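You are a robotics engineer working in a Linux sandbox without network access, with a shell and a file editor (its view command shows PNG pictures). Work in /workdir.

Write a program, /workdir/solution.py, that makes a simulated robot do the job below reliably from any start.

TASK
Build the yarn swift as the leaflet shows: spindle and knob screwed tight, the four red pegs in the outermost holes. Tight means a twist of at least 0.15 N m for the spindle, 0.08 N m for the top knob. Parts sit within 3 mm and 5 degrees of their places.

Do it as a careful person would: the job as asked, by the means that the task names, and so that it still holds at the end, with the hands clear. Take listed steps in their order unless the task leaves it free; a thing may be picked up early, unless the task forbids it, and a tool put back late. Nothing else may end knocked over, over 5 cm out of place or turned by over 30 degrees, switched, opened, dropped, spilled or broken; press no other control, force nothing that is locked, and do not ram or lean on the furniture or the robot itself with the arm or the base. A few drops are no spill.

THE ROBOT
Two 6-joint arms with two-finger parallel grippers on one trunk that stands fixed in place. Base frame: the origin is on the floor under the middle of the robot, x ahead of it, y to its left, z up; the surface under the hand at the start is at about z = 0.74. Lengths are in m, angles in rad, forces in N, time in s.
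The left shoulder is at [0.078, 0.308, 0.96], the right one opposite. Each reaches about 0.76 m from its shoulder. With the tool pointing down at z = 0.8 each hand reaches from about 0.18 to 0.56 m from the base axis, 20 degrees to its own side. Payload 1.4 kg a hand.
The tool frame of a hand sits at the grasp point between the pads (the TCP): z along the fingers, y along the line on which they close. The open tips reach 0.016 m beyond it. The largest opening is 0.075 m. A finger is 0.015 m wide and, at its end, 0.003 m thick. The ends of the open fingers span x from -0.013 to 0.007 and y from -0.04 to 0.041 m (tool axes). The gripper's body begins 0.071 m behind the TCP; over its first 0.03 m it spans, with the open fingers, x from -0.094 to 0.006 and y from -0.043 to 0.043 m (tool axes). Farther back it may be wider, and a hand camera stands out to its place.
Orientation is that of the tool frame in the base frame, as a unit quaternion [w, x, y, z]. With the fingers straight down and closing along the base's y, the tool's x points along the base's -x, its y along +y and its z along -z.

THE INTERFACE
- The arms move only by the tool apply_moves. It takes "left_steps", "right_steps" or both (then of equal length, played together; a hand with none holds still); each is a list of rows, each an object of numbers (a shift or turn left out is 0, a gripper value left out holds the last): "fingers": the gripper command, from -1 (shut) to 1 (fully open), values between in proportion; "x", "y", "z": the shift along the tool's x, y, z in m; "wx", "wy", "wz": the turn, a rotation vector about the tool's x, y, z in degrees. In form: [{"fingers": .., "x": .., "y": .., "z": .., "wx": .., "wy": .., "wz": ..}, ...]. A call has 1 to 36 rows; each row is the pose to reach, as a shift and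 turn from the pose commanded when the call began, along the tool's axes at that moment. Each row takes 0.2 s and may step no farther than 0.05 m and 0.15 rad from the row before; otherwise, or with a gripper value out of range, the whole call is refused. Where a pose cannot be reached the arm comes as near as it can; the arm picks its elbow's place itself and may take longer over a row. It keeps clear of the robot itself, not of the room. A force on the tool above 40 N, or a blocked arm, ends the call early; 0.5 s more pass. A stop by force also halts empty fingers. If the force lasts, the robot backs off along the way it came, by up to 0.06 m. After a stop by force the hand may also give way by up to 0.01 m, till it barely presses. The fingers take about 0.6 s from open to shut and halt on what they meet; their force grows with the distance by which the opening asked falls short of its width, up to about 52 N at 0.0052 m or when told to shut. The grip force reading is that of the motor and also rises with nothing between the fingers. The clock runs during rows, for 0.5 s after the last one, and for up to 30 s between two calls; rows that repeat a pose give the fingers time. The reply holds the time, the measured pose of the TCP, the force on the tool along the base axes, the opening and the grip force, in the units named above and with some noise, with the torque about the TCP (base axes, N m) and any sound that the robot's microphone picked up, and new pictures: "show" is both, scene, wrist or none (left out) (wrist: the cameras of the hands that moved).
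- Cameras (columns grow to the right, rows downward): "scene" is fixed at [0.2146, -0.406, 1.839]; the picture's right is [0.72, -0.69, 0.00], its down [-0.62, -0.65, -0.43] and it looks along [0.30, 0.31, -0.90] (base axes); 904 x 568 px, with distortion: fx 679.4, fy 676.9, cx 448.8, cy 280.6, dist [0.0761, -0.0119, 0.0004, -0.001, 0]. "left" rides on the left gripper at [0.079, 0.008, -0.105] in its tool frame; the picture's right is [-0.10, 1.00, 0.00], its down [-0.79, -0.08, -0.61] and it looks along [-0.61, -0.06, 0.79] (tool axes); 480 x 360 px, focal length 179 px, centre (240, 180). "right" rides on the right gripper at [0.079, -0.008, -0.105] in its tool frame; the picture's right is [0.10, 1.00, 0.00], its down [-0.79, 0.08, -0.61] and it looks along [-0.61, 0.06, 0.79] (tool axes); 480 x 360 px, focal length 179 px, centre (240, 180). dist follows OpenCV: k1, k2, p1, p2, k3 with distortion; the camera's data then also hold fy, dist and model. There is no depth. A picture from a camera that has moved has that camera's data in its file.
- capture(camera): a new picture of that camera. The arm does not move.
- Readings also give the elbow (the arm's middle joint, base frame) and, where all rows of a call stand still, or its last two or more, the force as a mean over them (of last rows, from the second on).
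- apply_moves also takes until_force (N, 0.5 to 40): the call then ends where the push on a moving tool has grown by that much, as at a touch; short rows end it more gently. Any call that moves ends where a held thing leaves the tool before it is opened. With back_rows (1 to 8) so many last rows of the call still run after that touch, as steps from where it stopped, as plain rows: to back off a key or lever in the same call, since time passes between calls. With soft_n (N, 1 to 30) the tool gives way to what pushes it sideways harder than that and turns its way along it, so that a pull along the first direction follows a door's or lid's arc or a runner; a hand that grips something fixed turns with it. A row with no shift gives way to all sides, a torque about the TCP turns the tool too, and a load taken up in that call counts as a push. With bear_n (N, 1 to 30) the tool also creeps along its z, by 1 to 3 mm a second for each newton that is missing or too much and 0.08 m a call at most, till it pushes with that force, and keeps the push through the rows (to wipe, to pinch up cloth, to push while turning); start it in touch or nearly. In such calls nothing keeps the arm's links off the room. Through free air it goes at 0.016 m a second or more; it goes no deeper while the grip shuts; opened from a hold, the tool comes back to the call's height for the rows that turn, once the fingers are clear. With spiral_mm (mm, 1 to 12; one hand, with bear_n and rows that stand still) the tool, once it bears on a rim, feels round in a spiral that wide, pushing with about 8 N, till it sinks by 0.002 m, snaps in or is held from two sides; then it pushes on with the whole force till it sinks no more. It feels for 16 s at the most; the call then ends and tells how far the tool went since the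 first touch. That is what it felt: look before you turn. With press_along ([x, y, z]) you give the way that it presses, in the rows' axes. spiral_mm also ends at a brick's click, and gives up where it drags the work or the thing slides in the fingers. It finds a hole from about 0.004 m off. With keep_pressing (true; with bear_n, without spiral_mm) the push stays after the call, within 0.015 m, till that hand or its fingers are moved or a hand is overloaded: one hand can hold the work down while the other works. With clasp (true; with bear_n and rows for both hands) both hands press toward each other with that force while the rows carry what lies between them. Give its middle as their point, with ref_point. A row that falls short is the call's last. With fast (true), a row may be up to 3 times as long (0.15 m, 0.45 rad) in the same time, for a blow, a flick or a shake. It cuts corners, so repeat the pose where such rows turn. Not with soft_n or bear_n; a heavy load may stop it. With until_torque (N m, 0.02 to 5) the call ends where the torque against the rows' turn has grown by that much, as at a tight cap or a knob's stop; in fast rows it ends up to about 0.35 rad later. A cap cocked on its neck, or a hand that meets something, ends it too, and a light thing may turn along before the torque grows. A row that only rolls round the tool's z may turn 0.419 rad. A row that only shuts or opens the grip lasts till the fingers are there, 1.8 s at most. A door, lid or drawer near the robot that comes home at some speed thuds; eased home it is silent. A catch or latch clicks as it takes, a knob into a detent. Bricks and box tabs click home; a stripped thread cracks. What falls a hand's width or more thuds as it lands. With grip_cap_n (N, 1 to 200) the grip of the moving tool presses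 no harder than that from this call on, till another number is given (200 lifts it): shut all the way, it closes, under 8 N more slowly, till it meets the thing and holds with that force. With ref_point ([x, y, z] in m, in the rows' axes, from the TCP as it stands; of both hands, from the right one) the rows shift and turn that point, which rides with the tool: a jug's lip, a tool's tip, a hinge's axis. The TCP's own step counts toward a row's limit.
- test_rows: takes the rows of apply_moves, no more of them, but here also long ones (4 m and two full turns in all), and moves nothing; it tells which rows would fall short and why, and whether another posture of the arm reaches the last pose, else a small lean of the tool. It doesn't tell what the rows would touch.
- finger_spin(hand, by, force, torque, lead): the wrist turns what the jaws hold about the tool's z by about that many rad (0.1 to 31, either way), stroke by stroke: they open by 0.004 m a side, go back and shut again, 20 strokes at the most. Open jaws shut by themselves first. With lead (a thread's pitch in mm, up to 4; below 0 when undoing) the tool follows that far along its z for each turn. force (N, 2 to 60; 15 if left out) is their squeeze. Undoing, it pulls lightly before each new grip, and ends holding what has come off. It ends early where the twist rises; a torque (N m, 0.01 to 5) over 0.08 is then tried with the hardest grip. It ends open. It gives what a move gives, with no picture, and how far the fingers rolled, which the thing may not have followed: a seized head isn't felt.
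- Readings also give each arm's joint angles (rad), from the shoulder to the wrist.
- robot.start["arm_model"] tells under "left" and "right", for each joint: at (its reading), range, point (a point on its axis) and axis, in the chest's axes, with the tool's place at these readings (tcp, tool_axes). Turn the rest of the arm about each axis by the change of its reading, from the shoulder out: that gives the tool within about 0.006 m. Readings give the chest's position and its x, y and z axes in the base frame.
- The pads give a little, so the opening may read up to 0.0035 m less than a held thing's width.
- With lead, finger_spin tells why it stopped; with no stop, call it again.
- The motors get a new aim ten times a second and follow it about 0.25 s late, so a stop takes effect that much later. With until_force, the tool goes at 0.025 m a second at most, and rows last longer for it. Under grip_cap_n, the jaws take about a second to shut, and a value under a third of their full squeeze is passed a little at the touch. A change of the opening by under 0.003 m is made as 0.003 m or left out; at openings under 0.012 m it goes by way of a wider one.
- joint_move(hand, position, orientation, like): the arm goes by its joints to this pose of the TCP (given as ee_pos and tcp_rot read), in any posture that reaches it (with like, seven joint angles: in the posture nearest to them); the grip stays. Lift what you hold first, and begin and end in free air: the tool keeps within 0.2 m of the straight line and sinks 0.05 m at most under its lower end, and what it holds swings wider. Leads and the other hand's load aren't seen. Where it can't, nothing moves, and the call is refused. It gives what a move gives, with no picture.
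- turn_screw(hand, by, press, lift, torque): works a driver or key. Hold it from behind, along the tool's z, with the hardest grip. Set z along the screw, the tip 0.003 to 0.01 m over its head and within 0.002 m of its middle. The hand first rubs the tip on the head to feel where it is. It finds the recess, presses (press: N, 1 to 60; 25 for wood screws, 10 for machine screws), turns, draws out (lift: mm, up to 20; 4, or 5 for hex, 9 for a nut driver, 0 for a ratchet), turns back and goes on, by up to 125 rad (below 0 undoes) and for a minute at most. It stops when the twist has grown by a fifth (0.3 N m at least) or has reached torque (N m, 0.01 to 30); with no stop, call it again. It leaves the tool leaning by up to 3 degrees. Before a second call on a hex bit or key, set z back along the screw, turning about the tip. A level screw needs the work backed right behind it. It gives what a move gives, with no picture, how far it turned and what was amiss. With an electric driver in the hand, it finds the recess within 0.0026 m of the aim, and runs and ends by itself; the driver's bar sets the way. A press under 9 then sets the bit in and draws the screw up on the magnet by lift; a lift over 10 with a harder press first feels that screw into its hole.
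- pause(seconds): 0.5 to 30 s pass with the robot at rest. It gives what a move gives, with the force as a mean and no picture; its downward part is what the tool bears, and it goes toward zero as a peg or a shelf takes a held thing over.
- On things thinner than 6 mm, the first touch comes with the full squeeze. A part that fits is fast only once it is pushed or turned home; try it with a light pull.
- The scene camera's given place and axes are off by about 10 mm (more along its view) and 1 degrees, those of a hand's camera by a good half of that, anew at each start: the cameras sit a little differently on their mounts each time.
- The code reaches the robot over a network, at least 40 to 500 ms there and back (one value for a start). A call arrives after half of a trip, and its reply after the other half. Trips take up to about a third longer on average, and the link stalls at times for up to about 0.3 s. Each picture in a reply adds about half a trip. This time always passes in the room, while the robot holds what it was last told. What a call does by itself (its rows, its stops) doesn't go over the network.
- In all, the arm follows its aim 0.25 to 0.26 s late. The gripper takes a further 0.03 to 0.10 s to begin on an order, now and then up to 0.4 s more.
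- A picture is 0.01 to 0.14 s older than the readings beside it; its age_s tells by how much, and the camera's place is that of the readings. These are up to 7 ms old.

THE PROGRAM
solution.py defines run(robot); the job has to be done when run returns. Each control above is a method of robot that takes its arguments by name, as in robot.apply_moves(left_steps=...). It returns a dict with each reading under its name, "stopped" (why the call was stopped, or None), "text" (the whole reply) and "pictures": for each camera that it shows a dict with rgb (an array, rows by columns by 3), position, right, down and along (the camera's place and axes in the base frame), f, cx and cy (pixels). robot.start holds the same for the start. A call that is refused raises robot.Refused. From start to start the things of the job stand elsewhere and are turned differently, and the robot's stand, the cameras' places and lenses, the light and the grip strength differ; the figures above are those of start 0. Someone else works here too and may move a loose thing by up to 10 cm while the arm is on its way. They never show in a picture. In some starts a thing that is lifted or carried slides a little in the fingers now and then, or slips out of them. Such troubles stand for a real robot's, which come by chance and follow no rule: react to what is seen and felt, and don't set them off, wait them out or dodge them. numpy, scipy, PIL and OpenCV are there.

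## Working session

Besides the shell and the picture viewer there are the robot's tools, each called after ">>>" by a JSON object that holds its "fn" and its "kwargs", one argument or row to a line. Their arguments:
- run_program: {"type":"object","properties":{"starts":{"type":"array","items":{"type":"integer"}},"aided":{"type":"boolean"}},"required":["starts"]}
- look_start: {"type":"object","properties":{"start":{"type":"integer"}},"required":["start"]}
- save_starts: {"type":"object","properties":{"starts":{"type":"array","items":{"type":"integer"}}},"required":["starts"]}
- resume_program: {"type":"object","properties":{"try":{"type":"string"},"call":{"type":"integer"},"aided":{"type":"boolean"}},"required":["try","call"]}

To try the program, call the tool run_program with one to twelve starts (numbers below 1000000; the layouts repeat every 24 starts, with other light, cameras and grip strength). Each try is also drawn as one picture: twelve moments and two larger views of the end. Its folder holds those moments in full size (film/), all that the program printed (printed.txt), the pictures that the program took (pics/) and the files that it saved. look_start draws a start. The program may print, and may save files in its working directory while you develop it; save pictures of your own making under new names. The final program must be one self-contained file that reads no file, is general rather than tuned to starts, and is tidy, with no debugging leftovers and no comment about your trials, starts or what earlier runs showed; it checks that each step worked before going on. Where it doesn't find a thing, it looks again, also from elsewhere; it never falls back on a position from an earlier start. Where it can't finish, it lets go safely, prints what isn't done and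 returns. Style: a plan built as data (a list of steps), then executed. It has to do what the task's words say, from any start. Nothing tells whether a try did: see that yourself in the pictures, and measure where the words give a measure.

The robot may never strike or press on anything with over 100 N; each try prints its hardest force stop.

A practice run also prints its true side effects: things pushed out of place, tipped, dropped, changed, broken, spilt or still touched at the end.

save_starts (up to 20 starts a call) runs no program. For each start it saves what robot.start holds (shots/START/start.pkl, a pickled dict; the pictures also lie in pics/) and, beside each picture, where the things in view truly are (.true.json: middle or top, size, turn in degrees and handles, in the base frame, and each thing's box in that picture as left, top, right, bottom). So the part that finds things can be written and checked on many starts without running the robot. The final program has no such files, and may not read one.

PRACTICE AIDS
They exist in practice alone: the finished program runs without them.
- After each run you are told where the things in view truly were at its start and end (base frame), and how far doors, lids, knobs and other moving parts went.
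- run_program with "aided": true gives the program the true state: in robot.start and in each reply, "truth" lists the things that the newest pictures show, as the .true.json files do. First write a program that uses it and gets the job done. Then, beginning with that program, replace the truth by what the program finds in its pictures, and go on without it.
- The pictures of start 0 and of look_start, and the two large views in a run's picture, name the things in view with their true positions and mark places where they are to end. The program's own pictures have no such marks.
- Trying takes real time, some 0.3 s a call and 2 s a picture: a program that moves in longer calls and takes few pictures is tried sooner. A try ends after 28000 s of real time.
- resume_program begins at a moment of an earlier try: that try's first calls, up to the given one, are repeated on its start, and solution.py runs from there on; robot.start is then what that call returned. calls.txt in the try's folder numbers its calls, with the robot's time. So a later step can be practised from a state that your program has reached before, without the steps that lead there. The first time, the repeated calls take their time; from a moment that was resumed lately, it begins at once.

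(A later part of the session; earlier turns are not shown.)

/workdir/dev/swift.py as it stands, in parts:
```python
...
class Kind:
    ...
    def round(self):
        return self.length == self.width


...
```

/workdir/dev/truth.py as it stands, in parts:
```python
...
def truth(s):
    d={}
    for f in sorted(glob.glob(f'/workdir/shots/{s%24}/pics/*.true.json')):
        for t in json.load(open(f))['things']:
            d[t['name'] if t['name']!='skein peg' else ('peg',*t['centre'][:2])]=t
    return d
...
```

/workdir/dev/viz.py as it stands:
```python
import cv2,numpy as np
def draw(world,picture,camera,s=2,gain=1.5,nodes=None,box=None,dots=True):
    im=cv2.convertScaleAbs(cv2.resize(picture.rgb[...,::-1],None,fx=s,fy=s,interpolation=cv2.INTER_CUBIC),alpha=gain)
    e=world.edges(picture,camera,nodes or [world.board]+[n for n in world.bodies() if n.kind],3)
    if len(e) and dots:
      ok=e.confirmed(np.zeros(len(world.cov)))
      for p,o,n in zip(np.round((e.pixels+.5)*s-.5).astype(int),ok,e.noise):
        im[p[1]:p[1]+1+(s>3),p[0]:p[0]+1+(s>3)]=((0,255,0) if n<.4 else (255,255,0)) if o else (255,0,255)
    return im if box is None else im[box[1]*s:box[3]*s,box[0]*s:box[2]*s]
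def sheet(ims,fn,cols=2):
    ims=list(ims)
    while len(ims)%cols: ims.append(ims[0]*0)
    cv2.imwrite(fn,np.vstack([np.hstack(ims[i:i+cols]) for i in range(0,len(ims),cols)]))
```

```bash
cd /workdir && cat src/d_hands.py src/e_planning.py
```

```text
# ---------------------------------------------------------------------------------------------
# Hands
# ---------------------------------------------------------------------------------------------

WIDEST = 0.075
FRICTION = np.array([4, 11, 7, 5, 5, 5]) * 1e-3     # how far each joint trails its command
STIFFNESS = np.array([80, 80, 80, 10, 10, 10])      # N m for each radian by which it trails
ROW = ("x", "y", "z", "wx", "wy", "wz")


def eased(count):
    """Shares of a way that begins and ends slowly."""
    shares = np.arange(1, count + 1) / count
    return shares * shares * (3 - 2 * shares)


def raised(pose, height):
    return flat(z=height) @ pose


def line(start, end, shares):
    turn = twist(inv(start) @ end)[3:]
    return np.array([frame(start[:3, 3] + share * (end - start)[:3, 3],
                           start[:3, :3] @ cv2.Rodrigues(share * turn)[0]) for share in shares])


class Hand:
    """An arm with its gripper and camera. Poses are true ones, as far as the world estimate knows."""

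    def __init__(self, robot, world, side):
        self.robot, self.world, self.side = robot, world, side
        sign = SIDES[side]
        along = unit(np.array([-0.6084, -0.06 * sign, 0.7913]))
        down = unit(np.cross(along, [-0.0977 * sign, 0.9952, 0]))
        mount = frame((0.0795, 0.0075 * sign, -0.105), np.c_[np.cross(down, along), down, along])
        self.stand = world.add(Node("stand", world.trunk, flat(0.011, 0, -0.004)), spread(10, 5, 4, 0.4, 0.4, 0.1))
        self.tool = world.add(Tool(side, self.stand, self.reading(robot.start)), np.r_[Tool.OFFSETS, Tool.WOBBLE])
        self.camera = world.add(Node("camera", self.tool, mount, CAMERA), spread(6, 6, 6, 0.35, 0.35, 0.35))
        self.fingers = {sign: world.add(Node("finger", self.tool, np.eye(4), FINGERS[sign])) for sign in FINGERS}
        self.aim = self.command = self.tool.angles
        self.friction, self.trim = FRICTION, np.zeros(6)
        self.held = None
        self.read(robot.start)

    @property
    def pose(self):
        return self.tool.world()

    def reading(self, reply):
        w, *xyz = reply[f"{self.side}_tcp_rot"]
        return backward(self.side, frame(reply[f"{self.side}_ee_pos"], Rotation.from_quat([*xyz, w]).as_matrix()))

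    def read(self, reply):
        self.world.move(self.tool, self.reading(reply))
        self.opening = reply[f"{self.side}_gripper_width"]
        self.wrench = np.r_[reply[f"{self.side}_force"], reply[f"{self.side}_wrist_torque"]]
        self.snapshot = reply["pictures"].get(self.side)
        for sign, node in self.fingers.items():
            node.pose = flat(y=sign * self.opening / 2)

    def angles(self, poses):
        """The joint readings at which the tool truly has these poses."""
        return backward(self.side, inv(self.stand.world()) @ poses) - self.tool.offsets()

    def pose_at(self, angles):
        return self.stand.world() @ forward(self.side, angles + self.tool.offsets())[0]

    def cloud(self, opening):
        """Points on the hand in the tool's axes, with the fingers this far apart."""
        fingers = [shape.cloud + (0, sign * opening / 2, 0) for sign, shape in FINGERS.items()]
        return np.vstack([*fingers, PALM.cloud, apply(self.camera.pose, CAMERA.cloud)])

    def bias(self, point, force, torque=(0, 0, 0)):
        """How far the joints must be told beyond where they are to exert a wrench at a point."""
        screws = adjoint(self.stand.world()) @ self.tool.screws
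        return np.r_[force, np.cross(point, force) + torque] @ screws / STIFFNESS

    def send(self, commands, opening=None, **options):
        """Plays joint commands as rows, with as many rows between them as the step limits ask for."""
        path = [self.command]
        for command in commands:
            step = twist(inv(forward(self.side, path[-1])[0]) @ forward(self.side, command)[0])
            count = 1 + int(max(np.linalg.norm(step[:3]) / 0.045, np.linalg.norm(step[3:]) / 0.14))
            path += list(np.linspace(path[-1], command, count + 1)[1:])
        path = np.clip(path[1:], LOWEST - [0, 0, 0.08, 0, 0, 0], HIGHEST - 0.003)
        grip = {} if opening is None else {"fingers": float(np.clip(2 * opening / WIDEST - 1, -1, 1))}
        for chunk in np.array_split(path, 1 + (len(path) - 1) // 36):
            origin = inv(forward(self.side, self.command)[0])
            steps = [twist(origin @ forward(self.side, angles)[0]) / np.repeat([1, DEG], 3) for angles in chunk]
            rows = [dict(zip(ROW, step.tolist()), **grip) for step in steps]
            reply = self.robot.apply_moves(**{f"{self.side}_steps": rows}, **options)
            self.command = chunk[-1]
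            self.read(reply)
            if reply["stopped"] or "out of reach" in reply["text"]:
                self.anchor()
                raise Trouble(f"the {self.side} arm was stopped: {reply['stopped'] or 'out of reach'}")

    def anchor(self):
        """Sets the command to where the arm is, after a stop has left it unknown."""
        self.aim = self.command = np.clip(self.tool.angles, LOWEST + 0.01, HIGHEST - 0.01)
        pose = forward(self.side, self.command)[0]
        orientation = np.roll(Rotation.from_matrix(pose[:3, :3]).as_quat(), 1).tolist()
        with suppress(self.robot.Refused):
            self.read(self.robot.joint_move(hand=self.side, position=pose[:3, 3].tolist(), orientation=orientation))

    def follow(self, path, bias=None, **options):
        """Goes through joint angles, leading each joint by its friction in the way that it has to go.

        A bias presses on something. Without one the way is free, and what is left over improves the lead.
        """
        if slack(path[-1]) < -0.01:
            raise Trouble(f"the {self.side} arm does not reach far enough")
        at, commands = self.tool.angles, []
        load = self.bias(self.held.world()[:3, 3], self.held.kind.weight * UP) if self.held else 0
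        for angles in path:
            way = np.tanh((angles - at) / 0.001)
            commands.append(angles + self.friction * way + self.trim + load + (0 if bias is None else bias))
            at = angles - np.clip(angles - at, -0.001, 0.001)
        self.aim = path[-1]
        self.send(commands + commands[-1:], **options)
        if bias is None:
            miss = np.clip(self.aim - self.tool.angles, -0.01, 0.01)
            self.trim = np.clip(self.trim + 0.5 * miss, -0.02, 0.02)
            self.friction = np.clip(self.friction + 0.3 * miss * way, FRICTION / 2, FRICTION * 2)

    def glide(self, pose, speed=0.1, **options):
        """Goes straight to a pose."""
        way = twist(inv(self.pose) @ pose)
        count = 2 + int(max(np.linalg.norm(way[:3]) / speed, np.linalg.norm(way[3:]) / (5 * speed)) / 0.2)
        self.follow(self.angles(line(self.pose, pose, eased(count))), **options)

    def grip(self, opening, **options):
        self.send([self.command] * 2, opening, **options)

    def picture(self):
        data, self.snapshot = self.snapshot, None
        return Picture(data or self.robot.capture(camera=self.side)["pictures"][self.side])

# ---------------------------------------------------------------------------------------------
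# Planning
# ---------------------------------------------------------------------------------------------

LEANS = np.arange(0, 41, 5) * DEG
PLAY = 0.018    # how much wider than a part the fingers open for it


class Terrain:
    """The height of the things on the table, each widened by a margin."""
    CELL, CORNER, SIZE = 0.002, np.array([-0.5, -0.85]), np.array([500, 850])

    def __init__(self, world, margin, without=()):
        solids = KEEP_OUT.solids + [apply(node.world(), solid) for node in world.bodies() for solid in node.shape.solids
                                    if node.under(world.board) and not any(map(node.under, without))]
        heights = np.full(self.SIZE, -BOARD_THICKNESS, np.float32)
        for solid in sorted(solids, key=lambda points: points[:, 2].max()):
            cv2.fillConvexPoly(heights, cv2.convexHull(self.cells(solid)[:, ::-1].copy()), float(solid[:, 2].max()))
        size = 2 * round(margin / self.CELL) + 1
        self.heights = cv2.dilate(heights, cv2.getStructuringElement(cv2.MORPH_ELLIPSE, (size, size)))

    def cells(self, points):
        return np.clip(np.round((points[..., :2] - self.CORNER) / self.CELL), 0, self.SIZE - 1).astype(np.int32)

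    def clearance(self, poses, cloud):
        """How high the lowest point of a cloud is over the terrain, for each of its poses."""
        points = cloud @ np.swapaxes(poses[..., :3, :3], -1, -2) + poses[..., None, :3, 3]
        cells = self.cells(points)
        return (points[..., 2] - self.heights[cells[..., 0], cells[..., 1]]).min(-1)


def outward(hand, point):
    """The heading from a hand's shoulder to a point."""
    x, y, _ = point - apply(hand.stand.world(), shoulder(hand.side))
    return np.arctan2(y, x)


def leaning_out(hand, pose):
    """The joint angles for a pose, with the tool leaned outward as far as its reach asks for."""
    heading = rz(outward(hand, pose[:3, 3]))
    angles = hand.angles(np.array([frame(pose[:3, 3], heading @ ry(-lean) @ heading.T @ pose[:3, :3])
                                   for lean in np.arange(0, 45, 1.5) * DEG]))
    return angles[np.argmax(np.minimum(slack(angles), 0.035))]


def way_to(hand, goal):
    """Joint angles that lead a hand and its load up, across and down to a pose, as low as is safe."""
    terrain, start, cloud = Terrain(hand.world, 0.012), hand.pose, hand.cloud(max(hand.opening, 0.06))
    if hand.held:
        cloud = np.vstack([hand.cloud(hand.opening), apply(hand.held.pose, hand.held.shape.cloud)])
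    for height in np.arange(min(start[2, 3], goal[2, 3]), 0.32, 0.012):
        tops = [raised(pose, max(height - pose[2, 3], 0)) for pose in (start, goal)]
        up, over = (leaning_out(hand, pose) for pose in tops)
        across = up + np.outer(eased(3 + int(abs(over - up).max() / 0.075)), over - up)
        if terrain.clearance(np.array([hand.pose_at(angles) for angles in [up, *across]]), cloud).min() > 0.012:
            break
    else:
        raise Trouble(f"the {hand.side} hand has no free way")
    rise, fall = ([leaning_out(hand, pose) for pose in line(a, b, eased(3 + int(abs(b - a)[2, 3] / 0.02)))]
                  if abs(b - a)[2, 3] > MM else [] for a, b in ((start, tops[0]), (tops[1], goal)))
    return [*rise, *across, *fall]


def vantages(hand, point, distance, turn=0):
    """Poses from which a hand's camera sees a point in front of the fingers, the easiest first."""
    sight = np.array([-np.sin(0.35), 0, np.cos(0.35)]) * distance + hand.camera.pose[:3, 3]
    axes = [pointing(outward(hand, point) + yaw * DEG, lean * DEG)
            for yaw in (turn, 0, 35, -35) for lean in range(-5, 45, 5)]
    poses = np.array([frame(point - rotation @ sight, rotation) for rotation in axes])
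    free = Terrain(hand.world, 0.012).clearance(poses, hand.cloud(WIDEST)) > 0.02
    return poses[free & (slack(hand.angles(poses)) > 0.06)]


def holding(kind, lean, offset):
    """The tool's pose in the frame of a part that it holds."""
    height = kind.tips + 16 * np.cos(lean) + 6 * np.sin(lean)
    waist = max(kind.waist, kind.tips + 6 * np.sin(lean) + 2)
    return frame(np.array([offset - (height - waist) * np.tan(lean), 0, height]) * MM, pointing(0, lean))


def turns(kind):
    """The turns about its own z that leave a part the same."""
    return np.array([flat(yaw=yaw * DEG) for yaw in range(0, 360, 10 if kind.round else 180)])


class Room:
    """Rates tool poses by how freely a hand stands there and at some height over them."""

    def __init__(self, world, without=()):
        self.tight, self.wide = (Terrain(world, margin, without) for margin in (0.003, 0.009))

    def strain(self, hand, poses, opening, rise):
        angles = hand.angles(np.stack([poses, raised(poses, rise)]))
        spare = slack(angles).min(0)
        strain = np.where(spare > 0.04, 0.25 * angles[0, ..., 5] ** 2 + 0.05 / np.maximum(spare, 0.04), np.inf)
        near = poses[spare > 0.04]
        strain[spare > 0.04] += (np.where(self.tight.clearance(near, hand.cloud(opening)) > -2.5 * MM, 0, np.inf)
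                                 + (self.wide.clearance(near, hand.cloud(opening)[-PALM.cloud.size // 3:]) < 0.008))
        return strain


@dataclass
class Carry:
    """Which hand takes a part, the tool's poses where it takes it and puts it, and how hard that is."""
    strain: float = np.inf
    hand: Hand = None
    take: np.ndarray = None
    put: np.ndarray = None


def best_carry(hands, kind, start, goal, rise, rooms):
    """The easiest way for one hand to take a part at start and put it at goal, coming down from rise."""
    ways = list(product(LEANS, kind.offsets))
    holds = np.array([holding(kind, *way) for way in ways])
    awkward = np.array([(lean / (28 * DEG)) ** 2 + (offset / 70) ** 2 + 0.3 * (offset < 0) for lean, offset in ways])
    takes, puts = (pose @ turns(kind) @ holds[:, None] for pose in (start, goal))
    best = Carry()
    for hand in hands:
        taking = rooms[0].strain(hand, takes, kind.girth * MM + PLAY, 0.04)
        putting = rooms[1].strain(hand, puts, kind.girth * MM + PLAY / 2, rise)
        strains = awkward + taking.min(1) + putting.min(1)
        way = strains.argmin()
        if strains[way] < best.strain:
            best = Carry(strains[way], hand, takes[way, taking[way].argmin()], puts[way, putting[way].argmin()])
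    return best


def longest_stroke(hand, kind, pose, terrain):
    """The longest clockwise sweep of a hand that holds a round part at pose, as tool poses in the part's frame."""
    heading = outward(hand, pose[:3, 3]) - yaw_of(pose)
    best = []
    for lean in LEANS:
        holds = np.array([flat(yaw=heading + turn * DEG) for turn in np.arange(98, -99, -7)]) @ holding(kind, lean, 0)
        free = (slack(hand.angles(pose @ holds)) > 0.03) & (terrain.clearance(pose @ holds, hand.cloud(kind.girth * MM + PLAY)) > 0)
        for run in np.split(np.arange(len(free)), np.flatnonzero(np.diff(free)) + 1):
            if free[run[0]] and len(run) > len(best) + 1:
                best = holds[run]
    return best
```

```bash
cd /workdir && cat src/f_bench.py src/g_skills.py; cat solution.py; cat dev/harness.py dev/show.py
```

```text
# ---------------------------------------------------------------------------------------------
# Looking and finding
# ---------------------------------------------------------------------------------------------

PEGS = [f"peg {number}" for number in (1, 2, 3, 4)]
TWINS = {"studded foot": "cross foot", "cross foot": "studded foot", "lower arm": "upper arm", "upper arm": "lower arm"}
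SEATS = {"spindle": HOLDERS["spindle holder"][0], "washer": raised(HOLDERS["washer pin"][0], 9 * MM),
         **dict(zip(PEGS, PEG_SEATS))}
LOOKOUTS = np.array([(0.0, 0.0), (0.06, -0.2), (-0.08, 0.0), (0.09, 0.26), (0.07, -0.36), (-0.1, -0.25),
                     (0.13, -0.08), (-0.1, 0.2), (0.12, 0.08), (-0.06, -0.4)])


class Bench:
    """The two hands and the parts, and the ways to find the parts and to keep them in sight."""

    def __init__(self, robot):
        self.world = World()
        self.hands = [Hand(robot, self.world, side) for side in ("right", "left")]
        kinds = {name: kind for name, kind in KINDS.items() if name != "peg"} | dict.fromkeys(PEGS, KINDS["peg"])
        self.parts = {name: self.world.add(Node(name, self.world.board, np.eye(4), kind=kind), np.zeros(6))
                      for name, kind in kinds.items()}
        for part in self.parts.values():
            part.known = False

    def calibrate(self, hand, picture):
        """Finds out how the camera sits on the hand, from the fingers that it shows."""
        fingers = list(hand.fingers.values())
        self.world.cov, seen = self.world.adjust(picture, hand.camera, fingers, self.world.cov, (24, 12, 5, 3))
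        return seen

    def rest(self, part, pose, shift=4, turn=3):
        """Notes that a part stands on the board or in its holder, to within so many mm and degrees."""
        self.world.reset(part, self.world.board, pose, spread(shift, shift, 0.03, 0.02, 0.02, turn))
        part.stray = np.diag(spread(6, 6, 0, 0, 0, 4) ** 2)

    def discover(self, picture, camera, part):
        """Looks for a part all over a picture, first in its holder; tells whether it is there."""
        world, found = self.world, []
        sigmas = spread(5, 5, 1.5, 0.7, 0.7, 0 if part.kind.round else 3)
        if part.name in SEATS:
            _, seen = world.try_at(picture, camera, part, world.board, SEATS[part.name], sigmas / 3)
            if seen.count >= 30 and seen.share > 0.5:
                self.rest(part, SEATS[part.name], 0.7)
                return True
            if seen.count < 30 or part.kind.material == STEEL:
                return False
        for guess in world.candidates(picture, camera, part):
            pose, seen = world.try_at(picture, camera, part, world.board, guess, sigmas)
            if seen.share > 0.6 and part.kind.material == PINE:
                shifted = [world.try_at(picture, camera, part, world.board, pose @ flat(x * HOLE_PITCH), sigmas) for x in (-1, 1)]
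                pose, seen = max([(pose, seen), *shifted], key=lambda fit: fit[1].share)
            if seen.count >= 25 and seen.share > 0.68 and (part.kind.round or self.is_bar(picture, camera, part, pose, seen)):
                found.append((seen.score, world.lying(*pose[:2, 3], yaw_of(pose))))
        if found:
            self.rest(part, max(found, key=lambda entry: entry[0])[1])
        return bool(found)

    def is_bar(self, picture, camera, part, pose, seen):
        """Whether enough of a bar shows, and its middle looks like its own rather than its twin's."""
        kind, world = part.kind, self.world
        if seen.share < 0.75 or np.ptp(seen.along) < 0.7 * kind.length * MM:
            return False
        own, other = (world.try_at(picture, camera, part, world.board, pose, spread(0.3, 0.3, 0.3, 0.1, 0.1, 0.1), shape)[1]
                      .within((kind.width / 2 + 4) * MM) for shape in (kind.shape, KINDS[TWINS[part.name]].shape))
        return own.count >= 15 and own.share > other.share + 0.2

    def look(self, hand, *focus):
        """Corrects the estimate with a new picture from a hand; returns how the first focus was seen."""
        self.picture = hand.picture()
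        self.sightings = self.world.observe(self.picture, hand.camera, focus)
        return self.sightings[focus[0]] if focus else None

    def other(self, hand):
        return self.hands[1 - self.hands.index(hand)]

    def park(self, hand):
        pose = frame((0.26, 0.46 * SIDES[hand.side], 0.97), pointing(0.6 * SIDES[hand.side], 0.1))
        angles = backward(hand.side, pose)
        if abs(angles - hand.tool.angles).max() > 0.05:
            hand.follow(way_to(hand, hand.pose_at(angles)))

    def travel(self, hand, pose, opening=None):
        """Takes a hand over everything to a pose, with the other hand out of its way."""
        self.park(self.other(hand))
        hand.follow(way_to(hand, pose), opening=opening, show="wrist")

    def view(self, hand, point, distance=0.3, turn=0):
        """Moves a hand so that its camera sees a point well; returns False where it cannot."""
        poses = vantages(hand, point, distance, turn)
        if len(poses):
            self.travel(hand, poses[0], None if hand.held else WIDEST)
        return len(poses) > 0

    def search(self, hand):
        """Looks for all the parts that are not known yet in a new picture."""
        self.look(hand)
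        found = [part for part in self.parts.values() if not part.known and self.discover(self.picture, hand.camera, part)]
        for part in found:
            self.world.cov, _ = self.world.adjust(self.picture, hand.camera, [part], self.world.cov, (3,))

    def survey(self):
        """Finds out how the cameras sit and where the board is, and then finds all the parts."""
        for hand in self.hands:
            picture = hand.picture()
            self.calibrate(hand, picture)
            if hand is self.hands[0]:
                self.world.register(picture, hand.camera)
        for hand in self.hands:
            sign = SIDES[hand.side]
            self.view(hand, np.array([0, 0.29 * sign, 0]), 0.33)
            self.world.register(hand.picture(), hand.camera)
            self.search(hand)
            for spot, turn in (((0.06, 0.2 * sign, 0), 35), ((-0.04, 0.04 * sign, 0), -35)):
                if self.view(hand, np.array(spot), 0.26, turn * sign):
                    self.search(hand)
        self.find()

    def find(self, near=None):
        """Looks over the board from one place after another till all the parts are known."""
        spots = sorted(LOOKOUTS, key=lambda spot: np.hypot(*(spot - near[:2]))) if near is not None else LOOKOUTS
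        for spot in spots:
            if all(part.known for part in self.parts.values()):
                return
            hand = self.hands[int(apply(inv(self.world.trunk.world()), np.r_[spot, 0])[1] > 0)]
            if self.view(hand, np.r_[spot, 0], 0.26):
                self.search(hand)
        missing = [name for name, part in self.parts.items() if not part.known]
        if missing:
            raise Trouble("not found: " + ", ".join(missing))

# ---------------------------------------------------------------------------------------------
# Handling
# ---------------------------------------------------------------------------------------------

IN_GRIP = np.diag(spread(4, 0, 5, 0, 8, 0) ** 2)    # how a part may slide between the fingers, in the tool's axes
DESCENT, PECK = (-2, -5, -8, -10), (2, 3.5, 3.5, 2, 0, -2, -4, -6)    # heights in mm over where a part has got to


class Lost(Trouble):
    """A part is not where it was thought to be."""


def turned_like(goal, part):
    """The goal, turned about its z as near to the part's present heading as its shape allows."""
    turn = yaw_of(inv(goal) @ part.world())
    return goal @ flat(yaw=turn if part.kind.round else turn - wrap(turn, np.pi))


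def misfit(part, base, seat):
    """How far a part is from its seat on base, as a twist."""
    return twist(inv(turned_like(base.world() @ seat, part)) @ part.world())


def TRACE(*values):
    print("     ", *[(v * (1e3 if len(v) == 6 else 1)).round(1) if isinstance(v, np.ndarray) else v for v in values])


class Workshop(Bench):
    """Takes parts, fits them and lets them go."""

    def sight(self, hand, part, *others):
        """Looks at a part, which has to be about where it is expected."""
        seen = self.look(hand, *others, part) and self.sightings[part]
        if seen.count >= 12 and seen.share < 0.45:
            raise Lost(f"the {part.name} is not where it was")

    def take(self, hand, part, pose):
        kind, hold = part.kind, inv(part.world()) @ pose
        top = part.shape.cloud[:, 2].max() - kind.tips * MM
        self.travel(hand, raised(pose, top + 0.05), kind.girth * MM + PLAY)
        for height in (top + 0.008, 0):
            self.sight(hand, part)
            hand.glide(raised(part.world() @ hold, height), 0.06, show="wrist")
        for _ in range(3):
            self.sight(hand, part)
            miss = (hand.pose - part.world() @ hold)[:3, 3]
            if np.hypot(*miss[:2]) < 1.5 * MM and abs(miss[2]) < MM:
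                break
            hand.glide(part.world() @ hold, show="wrist")
        hand.grip(0)
        self.clasp(hand, part)

    def clasp(self, hand, part):
        """Notes that the fingers have shut on a part, which centres it between them."""
        if not -4 < hand.opening / MM - part.kind.girth < 2.5:
            raise Trouble(f"the fingers did not close on the {part.name}")
        world, hand.held = self.world, part
        world.reparent(part, hand.tool)
        axes = adjoint(inv(frame(rotation=part.pose[:3, :3])))
        part.stray = axes @ IN_GRIP @ axes.T
        world.cov = world.widened(world.cov, part, axes @ np.diag(spread(0.7, 2, 0.5, 0.5, 0.5, 1) ** 2) @ axes.T)

    def lift(self, hand, height):
        hand.glide(raised(hand.pose, height), 0.06, show="wrist")
        self.sight(hand, hand.held)

    def poise(self, hand, base, seat, height):
        """Brings the held part to rest at some height over its seat on base."""
        part = hand.held
        for _ in range(4):
            hand.glide(raised(turned_like(base.world() @ seat, part), height) @ inv(part.pose), 0.06, show="wrist")
            self.sight(hand, part, base)
            miss = misfit(part, base, seat)
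            if np.hypot(*miss[:2]) < 1.3 * MM and np.linalg.norm(miss[3:]) < DEG:
                break

    def sink(self, hand, base, seat, near=1.2 * MM):
        """Lowers the held part onto its seat. Wherever it catches, it is lifted a little and set down anew."""
        part, drift, stalls = hand.held, np.zeros(3), 0
        for _ in range(70):
            height = misfit(part, base, seat)[2]
            if height < near:
                return
            if stalls > 24:
                break
            heights = np.maximum(height + np.array(PECK if stalls else DESCENT) * MM, -6 * MM)
            probe = rz(2.4 * stalls)[0] * 0.45 * MM * np.sqrt(max(stalls - 4, 0))
            goal = turned_like(base.world() @ seat, part)
            path = [frame(probe - drift + z * UP) @ goal @ inv(part.pose) for z in heights]
            hand.follow(hand.angles(np.array(path)), 0, show="wrist")
            self.sight(hand, part, base)
            stalls = 0 if misfit(part, base, seat)[2] < height - 2.5 * MM else stalls + 1
            if stalls:
                landed = (part.world() - base.world() @ seat)[:3, 3] - probe
                drift = np.clip(drift + 0.4 * landed * [1, 1, 0], -3 * MM, 3 * MM)
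            TRACE(stalls, misfit(part, base, seat), hand.wrench[:3], drift * 1e3)
        raise Trouble(f"the {part.name} does not go home")

    def release(self, hand, base):
        """Takes the strain off the held part, leaves it on base and backs off to where the fingers are over it."""
        part = hand.held
        hand.follow([hand.tool.angles], 0)
        self.world.reparent(part, base)
        hand.held, part.stray = None, np.diag(spread(2, 2, 4, 2, 2, 3) ** 2)
        self.world.loosen(part, spread(0.7, 0.7, 1, 0.5, 0.5, 0.5))
        hand.grip(part.kind.girth * MM + PLAY / 2)
        top = part.shape.cloud[:, 2].max() - part.kind.tips * MM
        hand.glide(raised(hand.pose, top + 0.015), 0.06, show="wrist")
import sys; sys.path.insert(0,'/workdir/dev')
from swift import *
from harness import *
from dataclasses import replace
def mm(v): return (np.array(v)*1e3).round(1)
def tr(name): 
    t=ROBOT[0].seen[name][0];return t['centre'][2],t['yaw'],t['tilt']
def run(robot):
    robot,b,(c,holds)=resume(robot,'025_start9',195);ROBOT[0]=robot;W=b.world;watch(False)
    h=c.hand;part=b.parts['spindle'];base=b.parts['studded foot'];seat=flat(z=.02);kind=replace(part.kind,girth=20,tips=3,waist=11)
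    try:
        h.follow([h.tool.angles],0,opening=kind.girth*MM+PLAY)
        h.follow(h.angles(part.world()@holds[::-1][:20]),show='wrist');b.look(h,base,part)
        holds=longest_stroke(h,kind,part.world(),Terrain(W,.003,[part]));print(len(holds),tilt_of(holds[0]@frame(rotation=DOWN))/DEG)
        holds=holds[len(holds)//2-5:]
        h.glide(part.world()@holds[0],show='wrist');b.look(h,base,part);h.glide(part.world()@holds[0],show='wrist');b.look(h,base,part);print(mm((h.pose-part.world()@holds[0])[:3,3]),h.wrench)
        h.grip(0);print(h.opening,snap(b,(c,holds)))
        for i in range(0,12):
            h.follow(h.angles(part.world()@holds[i:i+1]),h.bias(part.world()[:3,3],[0,0,-12]))
            print(robot.n,h.wrench,mm(h.command-h.tool.angles)[3:],tr('spindle'),tr('studded foot'),h.opening)
    except Trouble as e: print(e,robot.log[-2][3]['text'][-300:])
    finally: robot.save();print(robot.n);snap(b,(c,holds))
import pickle,time,sys,os,cv2
import numpy as np
import swift
from viz import draw
np.set_printoptions(precision=2,suppress=True,linewidth=200)
class Logged:
    """robot wrapper that records each call"""
    def __init__(s,robot,n0=0):
        s.robot=robot;s.start=robot.start;s.Refused=robot.Refused;s.log=[];s.n=n0;s.last=robot.start;s.things=[]
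        s.note(robot.start)
    def note(s,r):
        if r.get('truth'): s.things=r['truth']
    def __getattr__(s,name):
        if name.startswith('__'): raise AttributeError(name)
        f=getattr(s.robot,name)
        def call(**kw):
            r=f(**kw);s.n+=1;s.log.append((s.n,name,kw,{k:v for k,v in r.items() if k!='pictures'}));s.note(r)
            if name!='capture':
                s.last=r
                ex=[l for l in r['text'].split('\n') if l and not (':' in l and l.split(':')[0] in r)]
                if ex or r['stopped']: print(f'   [{s.n}]',(r['stopped'] or '').split(': ',1)[-1].replace('; the commanded pose is now the measured one',''),*ex)
            return r
        return call
    def save(s): pickle.dump(s.log,open('log.pkl','wb'))
SHAPES={**{k:v.shape for k,v in swift.KINDS.items()},**{k:v[1] for k,v in swift.HOLDERS.items()},'board':swift.BOARD,'table':swift.TABLE_TOP,'palm':swift.PALM,'cam':swift.CAMERA,'f1':swift.FINGERS[1],'f-1':swift.FINGERS[-1]}
class P(pickle.Pickler):
    def persistent_id(s,o):
        if isinstance(o,Logged): return ('robot','')
        if isinstance(o,swift.Shape): return ('shape',next(k for k,v in SHAPES.items() if v is o))
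        if isinstance(o,swift.Kind): return ('kind',next(k for k,v in swift.KINDS.items() if v is o))
        if isinstance(o,swift.Picture): return ('pic',dict(rgb=cv2.imencode('.png',o.rgb.astype(np.uint8))[1].tobytes(),f=o.focal,cx=o.centre[0]+.5,cy=o.centre[1]+.5))
def dump(o,fn):
    with open(fn,'wb') as f: P(f).dump(o)
def load(fn,robot=None):
    class U(pickle.Unpickler):
        def persistent_load(s,p):
            k,v=p
            if k=='pic': return swift.Picture(dict(v,rgb=cv2.imdecode(np.frombuffer(v['rgb'],np.uint8),1)))
            return robot if k=='robot' else SHAPES[v] if k=='shape' else swift.KINDS[v]
    return U(open(fn,'rb')).load()
def snap(b,extra=None):
    r=b.hands[0].robot;os.makedirs('snap',exist_ok=True);dump((b,extra),f'snap/{r.n}.pkl');return r.n
def resume(robot,run,n):
    r=Logged(robot,n);b,extra=load(f'/workdir/runs/{run}/snap/{n}.pkl',r);return r,b,extra
def watch(verbose=False):
    """save the state before each observation, for offline replay"""
    orig=swift.World.observe;os.makedirs('obs',exist_ok=True)
    def observe(W,pic,cam,focus=()):
        n=ROBOT[0].n;dump((W,pic,cam,focus),f'obs/{n:04d}.pkl')
        before=cam.parent.world();seen=orig(W,pic,cam,focus)
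        tot=sum(v.count for v in seen.values()) or 1
        if verbose: print(f'   look[{n}] all {sum(v.count*v.share for v in seen.values())/tot:.2f} tool',(swift.twist(swift.inv(before)@cam.parent.world())*1e3).round(1),*[f'{k.name} {v.count} {v.share:.2f}'+' STRAYED'*v.strayed for k,v in seen.items() if k in focus or v.strayed])
        return seen
    swift.World.observe=observe
ROBOT=[None]
NAMES={'collar':'wooden collar','ring':'bearing ring','washer':'brass washer','knob':'top knob'}
def errors(b,names=None):
    """estimate minus truth, board frame, mm"""
    import swift as S
    r=b.hands[0].robot;T=getattr(r,'seen',{})
    if 'work board' not in T: return ''
    t=T['work board'][0];B=S.flat(*t['centre'][:2],.748,(t['yaw']+90)*S.DEG);out=[]
    for k,p in b.parts.items():
        if not p.known or names and k not in names: continue
        c=(p.shape.cloud.min(0)+p.shape.cloud.max(0))/2;c=S.apply(p.world(),c)
        L=T.get('skein peg' if k.startswith('peg') else NAMES.get(k,k))
        if L:
            e=min((c-S.apply(S.inv(B),t['centre']) for t in L),key=np.linalg.norm)*1e3;out.append(f'{k[:5]} {e.round().astype(int).tolist()}')
    return ' '.join(out)
def _note(s,r):
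    if r.get('truth'):
        tr=r['truth'];tr=tr['things'] if isinstance(tr,dict) else tr
        s.things=tr;d={}
        for t in tr: d.setdefault(t['name'],[]).append(t)
        s.__dict__.setdefault('seen',{}).update(d)
Logged.note=_note
"""show.py run n1 n2 ... [-s scale] [-b x0,y0,x1,y1]: replays observations and draws them"""
import sys,glob; sys.path.insert(0,'/workdir/dev')
from harness import *
from swift import *
from viz import *
import argparse
a=argparse.ArgumentParser();a.add_argument('run');a.add_argument('n',nargs='+',type=int);a.add_argument('-s',type=int,default=1);a.add_argument('-b');a.add_argument('-c',type=int,default=3);a.add_argument('-raw',action='store_true');a.add_argument('-pre',action='store_true');a.add_argument('-g',type=float,default=1.5);a=a.parse_args()
d=glob.glob(f'/workdir/runs/{a.run}*')[0];ims=[]
have=sorted(int(f[-8:-4]) for f in glob.glob(d+'/obs/*.pkl'))
for n in a.n:
    n=min(have,key=lambda k:abs(k-n));W,pic,cam,focus=load(f'{d}/obs/{n:04d}.pkl')
    if not a.pre:
        seen=W.observe(pic,cam,focus);print(n,{k.name:(v.count,round(float(v.share),2))+('S',)*v.strayed for k,v in seen.items() if v.count>25})
    box=a.b and list(map(int,a.b.split(',')))
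    im=draw(W,pic,cam,a.s,a.g,nodes=[W.table] if a.raw else [W.board,*W.holders]+[k for k in W.bodies() if k.kind],box=box,dots=not a.raw).copy()
    cv2.putText(im,str(n),(4,16),0,.55,(0,255,255),1);ims.append(im)
sheet(ims,'/workdir/tmp/w.png',min(a.c,len(ims)))
```

```bash
cd /workdir; ls runs; cat dev/viz.py dev/truth.py
```

```text
003_start19
004_start0
005_start1
005_start8
005_start9
006_start8
007_start8
008_start8
008_start9
009_start0
009_start14
009_start21
009_start5
010_start8
011_start14
011_start21
011_start5
011_start8
012_start8
013_start1
013_start9
014_start1
014_start9
015_start9
016_start9
017_start9
018_start9
019_start9
020_start9
021_start9
022_start9
023_start9
024_start9
025_start9
026_start9
import cv2,numpy as np
def draw(world,picture,camera,s=2,gain=1.5,nodes=None,box=None,dots=True):
    im=cv2.convertScaleAbs(cv2.resize(picture.rgb[...,::-1],None,fx=s,fy=s,interpolation=cv2.INTER_CUBIC),alpha=gain)
    e=world.edges(picture,camera,nodes or [world.board]+[n for n in world.bodies() if n.kind],3)
    if len(e) and dots:
      ok=e.confirmed(np.zeros(len(world.cov)))
      for p,o,n in zip(np.round((e.pixels+.5)*s-.5).astype(int),ok,e.noise):
        im[p[1]:p[1]+1+(s>3),p[0]:p[0]+1+(s>3)]=((0,255,0) if n<.4 else (255,255,0)) if o else (255,0,255)
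    return im if box is None else im[box[1]*s:box[3]*s,box[0]*s:box[2]*s]
def sheet(ims,fn,cols=2):
    ims=list(ims)
    while len(ims)%cols: ims.append(ims[0]*0)
    cv2.imwrite(fn,np.vstack([np.hstack(ims[i:i+cols]) for i in range(0,len(ims),cols)]))
import json,glob,numpy as np
def truth(s):
    d={}
    for f in sorted(glob.glob(f'/workdir/shots/{s%24}/pics/*.true.json')):
        for t in json.load(open(f))['things']:
            d[t['name'] if t['name']!='skein peg' else ('peg',*t['centre'][:2])]=t
    return d
if __name__=='__main__':
  for s in range(24):
    d=truth(s);u=d['upper arm'];f=d['studded foot'];b=d.get('work board',{'centre':[f['centre'][0]-.055,f['centre'][1]],'yaw':None})
    c=np.array(b['centre'][:2]);R=lambda k:(np.array(d[k]['centre'][:2])-c).round(3).tolist() if k in d else None
    print(s,c,b['yaw'],'foot',R('studded foot'),f['yaw'],'up',R('upper arm'),u['yaw'],'knob',R('top knob'),'wash',R('brass washer'),'towel',R('tea towel'), *([R('wooden collar'),R('bearing ring'),R('cross foot'),R('lower arm')] if s>20 else []))
```

View /workdir/start0/pics/000_scene.png

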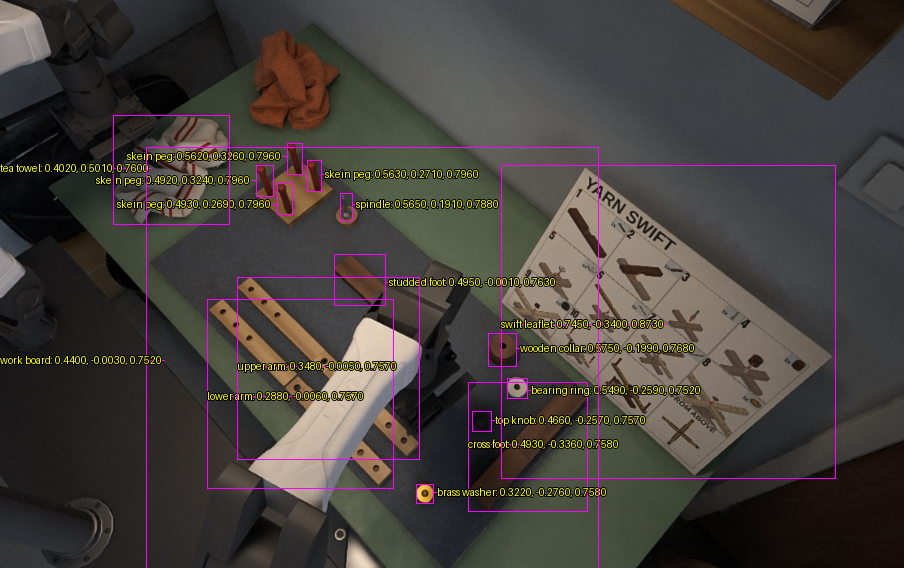

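```bash
cd /workdir && cat runs/026_start9/printed.txt | cut -c1-220; tail -25 runs/025_start9/printed.txt | cut -c1-200; cd dev; python -c "
from truth import *
for s in range(24):
    d=truth(s);f=d['studded foot'];c=np.array(f['centre'][:2]);l=d.get('swift leaflet')
    print(s,c.round(3),l and ((np.array(l['centre'][:2])-c).round(3),l['yaw']),end=' | ')
print(l, f)
"
```

```text
29 10.000000000000012
[ 1.  -0.3  1.3] [ 0.4   0.    0.3  -0.03  0.04 -0.01]
0.0188 200
201 [ 4.1  -3.4  10.1   0.05  0.21  0.01] [-1.2  8.8 -3.9] (0.808, -137.0, 0) (0.764, -92.0, 0) 0.0188
202 [ 0.1  -0.4   9.9  -0.01  0.09  0.22] [  2.6   7.1 -39.2] (0.808, -142.0, 0) (0.764, -92.0, 0) 0.0188
203 [-1.7   1.6   8.5  -0.12  0.23  0.25] [  6.4   9.6 -31.8] (0.808, -148.0, 0) (0.764, -96.0, 0) 0.0188
204 [ 0.6  -0.7  10.2  -0.12  0.23  0.27] [ 12.5   7.9 -35.6] (0.808, -154.0, 0) (0.764, -100.0, 0) 0.0188
205 [-5.1   3.3   8.6  -0.22  0.01  0.23] [ 12.6   9.4 -34.7] (0.808, -161.0, 0) (0.764, -106.0, 0) 0.0188
206 [ 3.5  -3.1   9.6   0.02  0.35  0.29] [ 10.8   9.1 -33.2] (0.808, -167.0, 0) (0.764, -111.0, 0) 0.0188
207 [ 5.9  -5.5   9.7   0.05  0.33  0.38] [ 14.1   7.  -38.6] (0.808, -173.0, 0) (0.764, -117.0, 0) 0.0188
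208 [-5.    3.7   8.   -0.15 -0.03  0.29] [ 21.5   8.8 -40.2] (0.808, 180.0, 0) (0.764, -124.0, 0) 0.0188
209 [ 6.4  -4.3   9.7   0.06  0.47  0.29] [ 20.3   7.9 -36.7] (0.808, 173.0, 0) (0.764, -130.0, 0) 0.0188
210 [-0.1   0.    9.4  -0.05  0.18  0.36] [ 25.5   7.6 -39.8] (0.808, 166.0, 0) (0.764, -137.0, 0) 0.0188
211 [-2.2   0.6   8.3  -0.08  0.05  0.25] [ 26.5  11.8 -29.4] (0.808, 159.0, 0) (0.764, -144.0, 0) 0.0188
212 [ 0.   -0.2   9.1  -0.17  0.23  0.28] [ 23.2  14.4 -33. ] (0.808, 152.0, 0) (0.764, -151.0, 0) 0.0188
212
2 129 348.6 1.9 (0.809, -104.0, 0)
[0.04 0.03 0.07 0.04 0.03 0.03 0.07 0.11 0.08 0.06 0.05 0.04 0.05 0.04]
3 146 375.8 1.2 (0.808, 59.0, 0)
[0.05 0.02 0.04 0.08 0.04 0.03 0.05 0.05 0.12 0.09 0.07 0.04 0.09 0.12]
4 163 403.1 0.8 (0.808, -130.0, 0)
167 [ 4.6  -3.8   9.7  -0.06 -0.04  0.17] [-13.5  18.4 -17.8] (0.808, -132.0, 0) (0.764, -91.0, 0)
170 [-4.4   3.4   6.3  -0.12  0.1   0.17] [ -7.2  11.  -23.2] (0.808, -133.0, 0) (0.764, -92.0, 0)
171 [-4.4   3.5   6.5  -0.13  0.08  0.15] [  1.1   7.3 -21.6] (0.808, -133.0, 0) (0.764, -92.0, 0)
172 [-1.2   1.1   6.2  -0.08  0.12  0.16] [ 13.6   7.5 -18.4] (0.808, -133.0, 0) (0.764, -92.0, 0)
173 [ 0.9  -1.7   7.    0.    0.12  0.15] [  6.7   5.4 -15.9] (0.808, -134.0, 0) (0.764, -92.0, 0)
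175 [ 5.   -3.5   7.4   0.05  0.18  0.16] [ 15.6  -6.3 -17.1] (0.808, -134.0, 0) (0.764, -92.0, 0)
176 [-0.6   0.3   7.2  -0.05  0.07  0.15] [ 12.9 -11.8 -22.1] (0.808, -134.0, 0) (0.764, -92.0, 0)
177 [ 5.6  -4.7   8.    0.03  0.09  0.15] [ 17.7 -14.3 -14.5] (0.808, -134.0, 0) (0.764, -92.0, 0)
178 [-3.4   2.5   5.9  -0.16 -0.11  0.19] [ 18.6  -5.3 -19.3] (0.808, -134.0, 0) (0.764, -92.0, 0)
[0.11 0.14 0.17 0.11 0.07 0.17 0.15 0.16 0.15 0.11 0.16 0.15 0.15 0.19]
5 180 430.7 1.0 (0.808, -134.0, 0)
183 [-4.9   4.3   8.3  -0.12 -0.15  0.17] [-11.8  14.8 -20.6] (0.808, -135.0, 0) (0.764, -92.0, 0)
184 [-4.4   4.5   8.9  -0.18 -0.04  0.16] [-16.1  13.6 -20.4] (0.808, -135.0, 0) (0.764, -92.0, 0)
187 [ 5.5  -4.5   9.7  -0.08  0.26  0.18] [-10.   11.6 -24.7] (0.808, -136.0, 0) (0.764, -92.0, 0)
190 [-4.8   4.2   6.5  -0.15  0.18  0.18] [  9.5   6.6 -24.8] (0.808, -136.0, 0) (0.764, -92.0, 0)
191 [-1.7   1.4   6.5  -0.05  0.23  0.15] [  2.6  -4.5 -24.1] (0.808, -137.0, 0) (0.764, -92.0, 0)
193 [ 1.3  -1.    7.7   0.    0.21  0.17] [  6.2 -13.7 -16.3] (0.808, -137.0, 0) (0.764, -92.0, 0)
195 [-3.4   2.3   7.1  -0.09 -0.04  0.17] [ 11.7  -1.7 -24.6] (0.808, -137.0, 0) (0.764, -92.0, 0)
[0.13 0.17 0.16 0.13 0.14 0.18 0.11 0.07 0.18 0.15 0.14 0.17 0.14 0.17]
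195
0 [ 0.495 -0.001] (array([ 0.25 , -0.339]), -90.0) | 1 [0.485 0.   ] (array([ 0.26, -0.34]), -90.0) | 2 [0.485 0.05 ] None | 3 [0.435 0.05 ] (array([ 0.253, -0.34 ]), -90.0) | 4 [0.442 0.061] (array([ 0.253, -0.351]), -90.0) | 5 [0.537 0.06 ] None | 6 [0.494 0.16 ] None | 7 [0.483 0.013] (array([ 0.252, -0.326]), -90.0) | 8 [0.485 0.   ] (array([ 0.252, -0.325]), -90.0) | 9 [0.485 0.   ] None | 10 [0.491 0.   ] (array([ 0.247, -0.312]), -93.0) | 11 [0.485 0.05 ] (array([ 0.242, -0.333]), -90.0) | 12 [0.435 0.05 ] None | 13 [0.489 0.056] (array([ 0.256, -0.346]), -90.0) | 14 [0.435 0.16 ] (array([ 0.253, -0.296]), -88.0) | 15 [0.435 0.05 ] (array([ 0.255, -0.323]), -90.0) | 16 [0.485 0.1  ] (array([ 0.24 , -0.328]), -91.0) | 17 [0.502 0.059] None | 18 [0.442 0.006] None | 19 [0.441 0.157] (array([ 0.255, -0.259]), -89.0) | 20 [ 0.491 -0.036] None | 21 [0.537 0.166] None | 22 [0.487 0.058] None | 23 [0.485 0.05 ] (array([ 0.255, -0.291]), -87.0) | {'name': 'swift leaflet', 'centre': [0.74, -0.241, 0.873], 'size': [0.42, 0.193, 0.265], 'yaw': -87.0, 'tilt': 0, 'foot_top_z': [0.74, 1.005], 'box': [497, 162, 694, 363]} {'name': 'studded foot', 'centre': [0.485, 0.05, 0.763], 'size': [0.24, 0.04, 0.031], 'yaw': -90.0, 'tilt': 0, 'foot_top_z': [0.748, 0.779], 'box': [389, 245, 466, 310]}
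```

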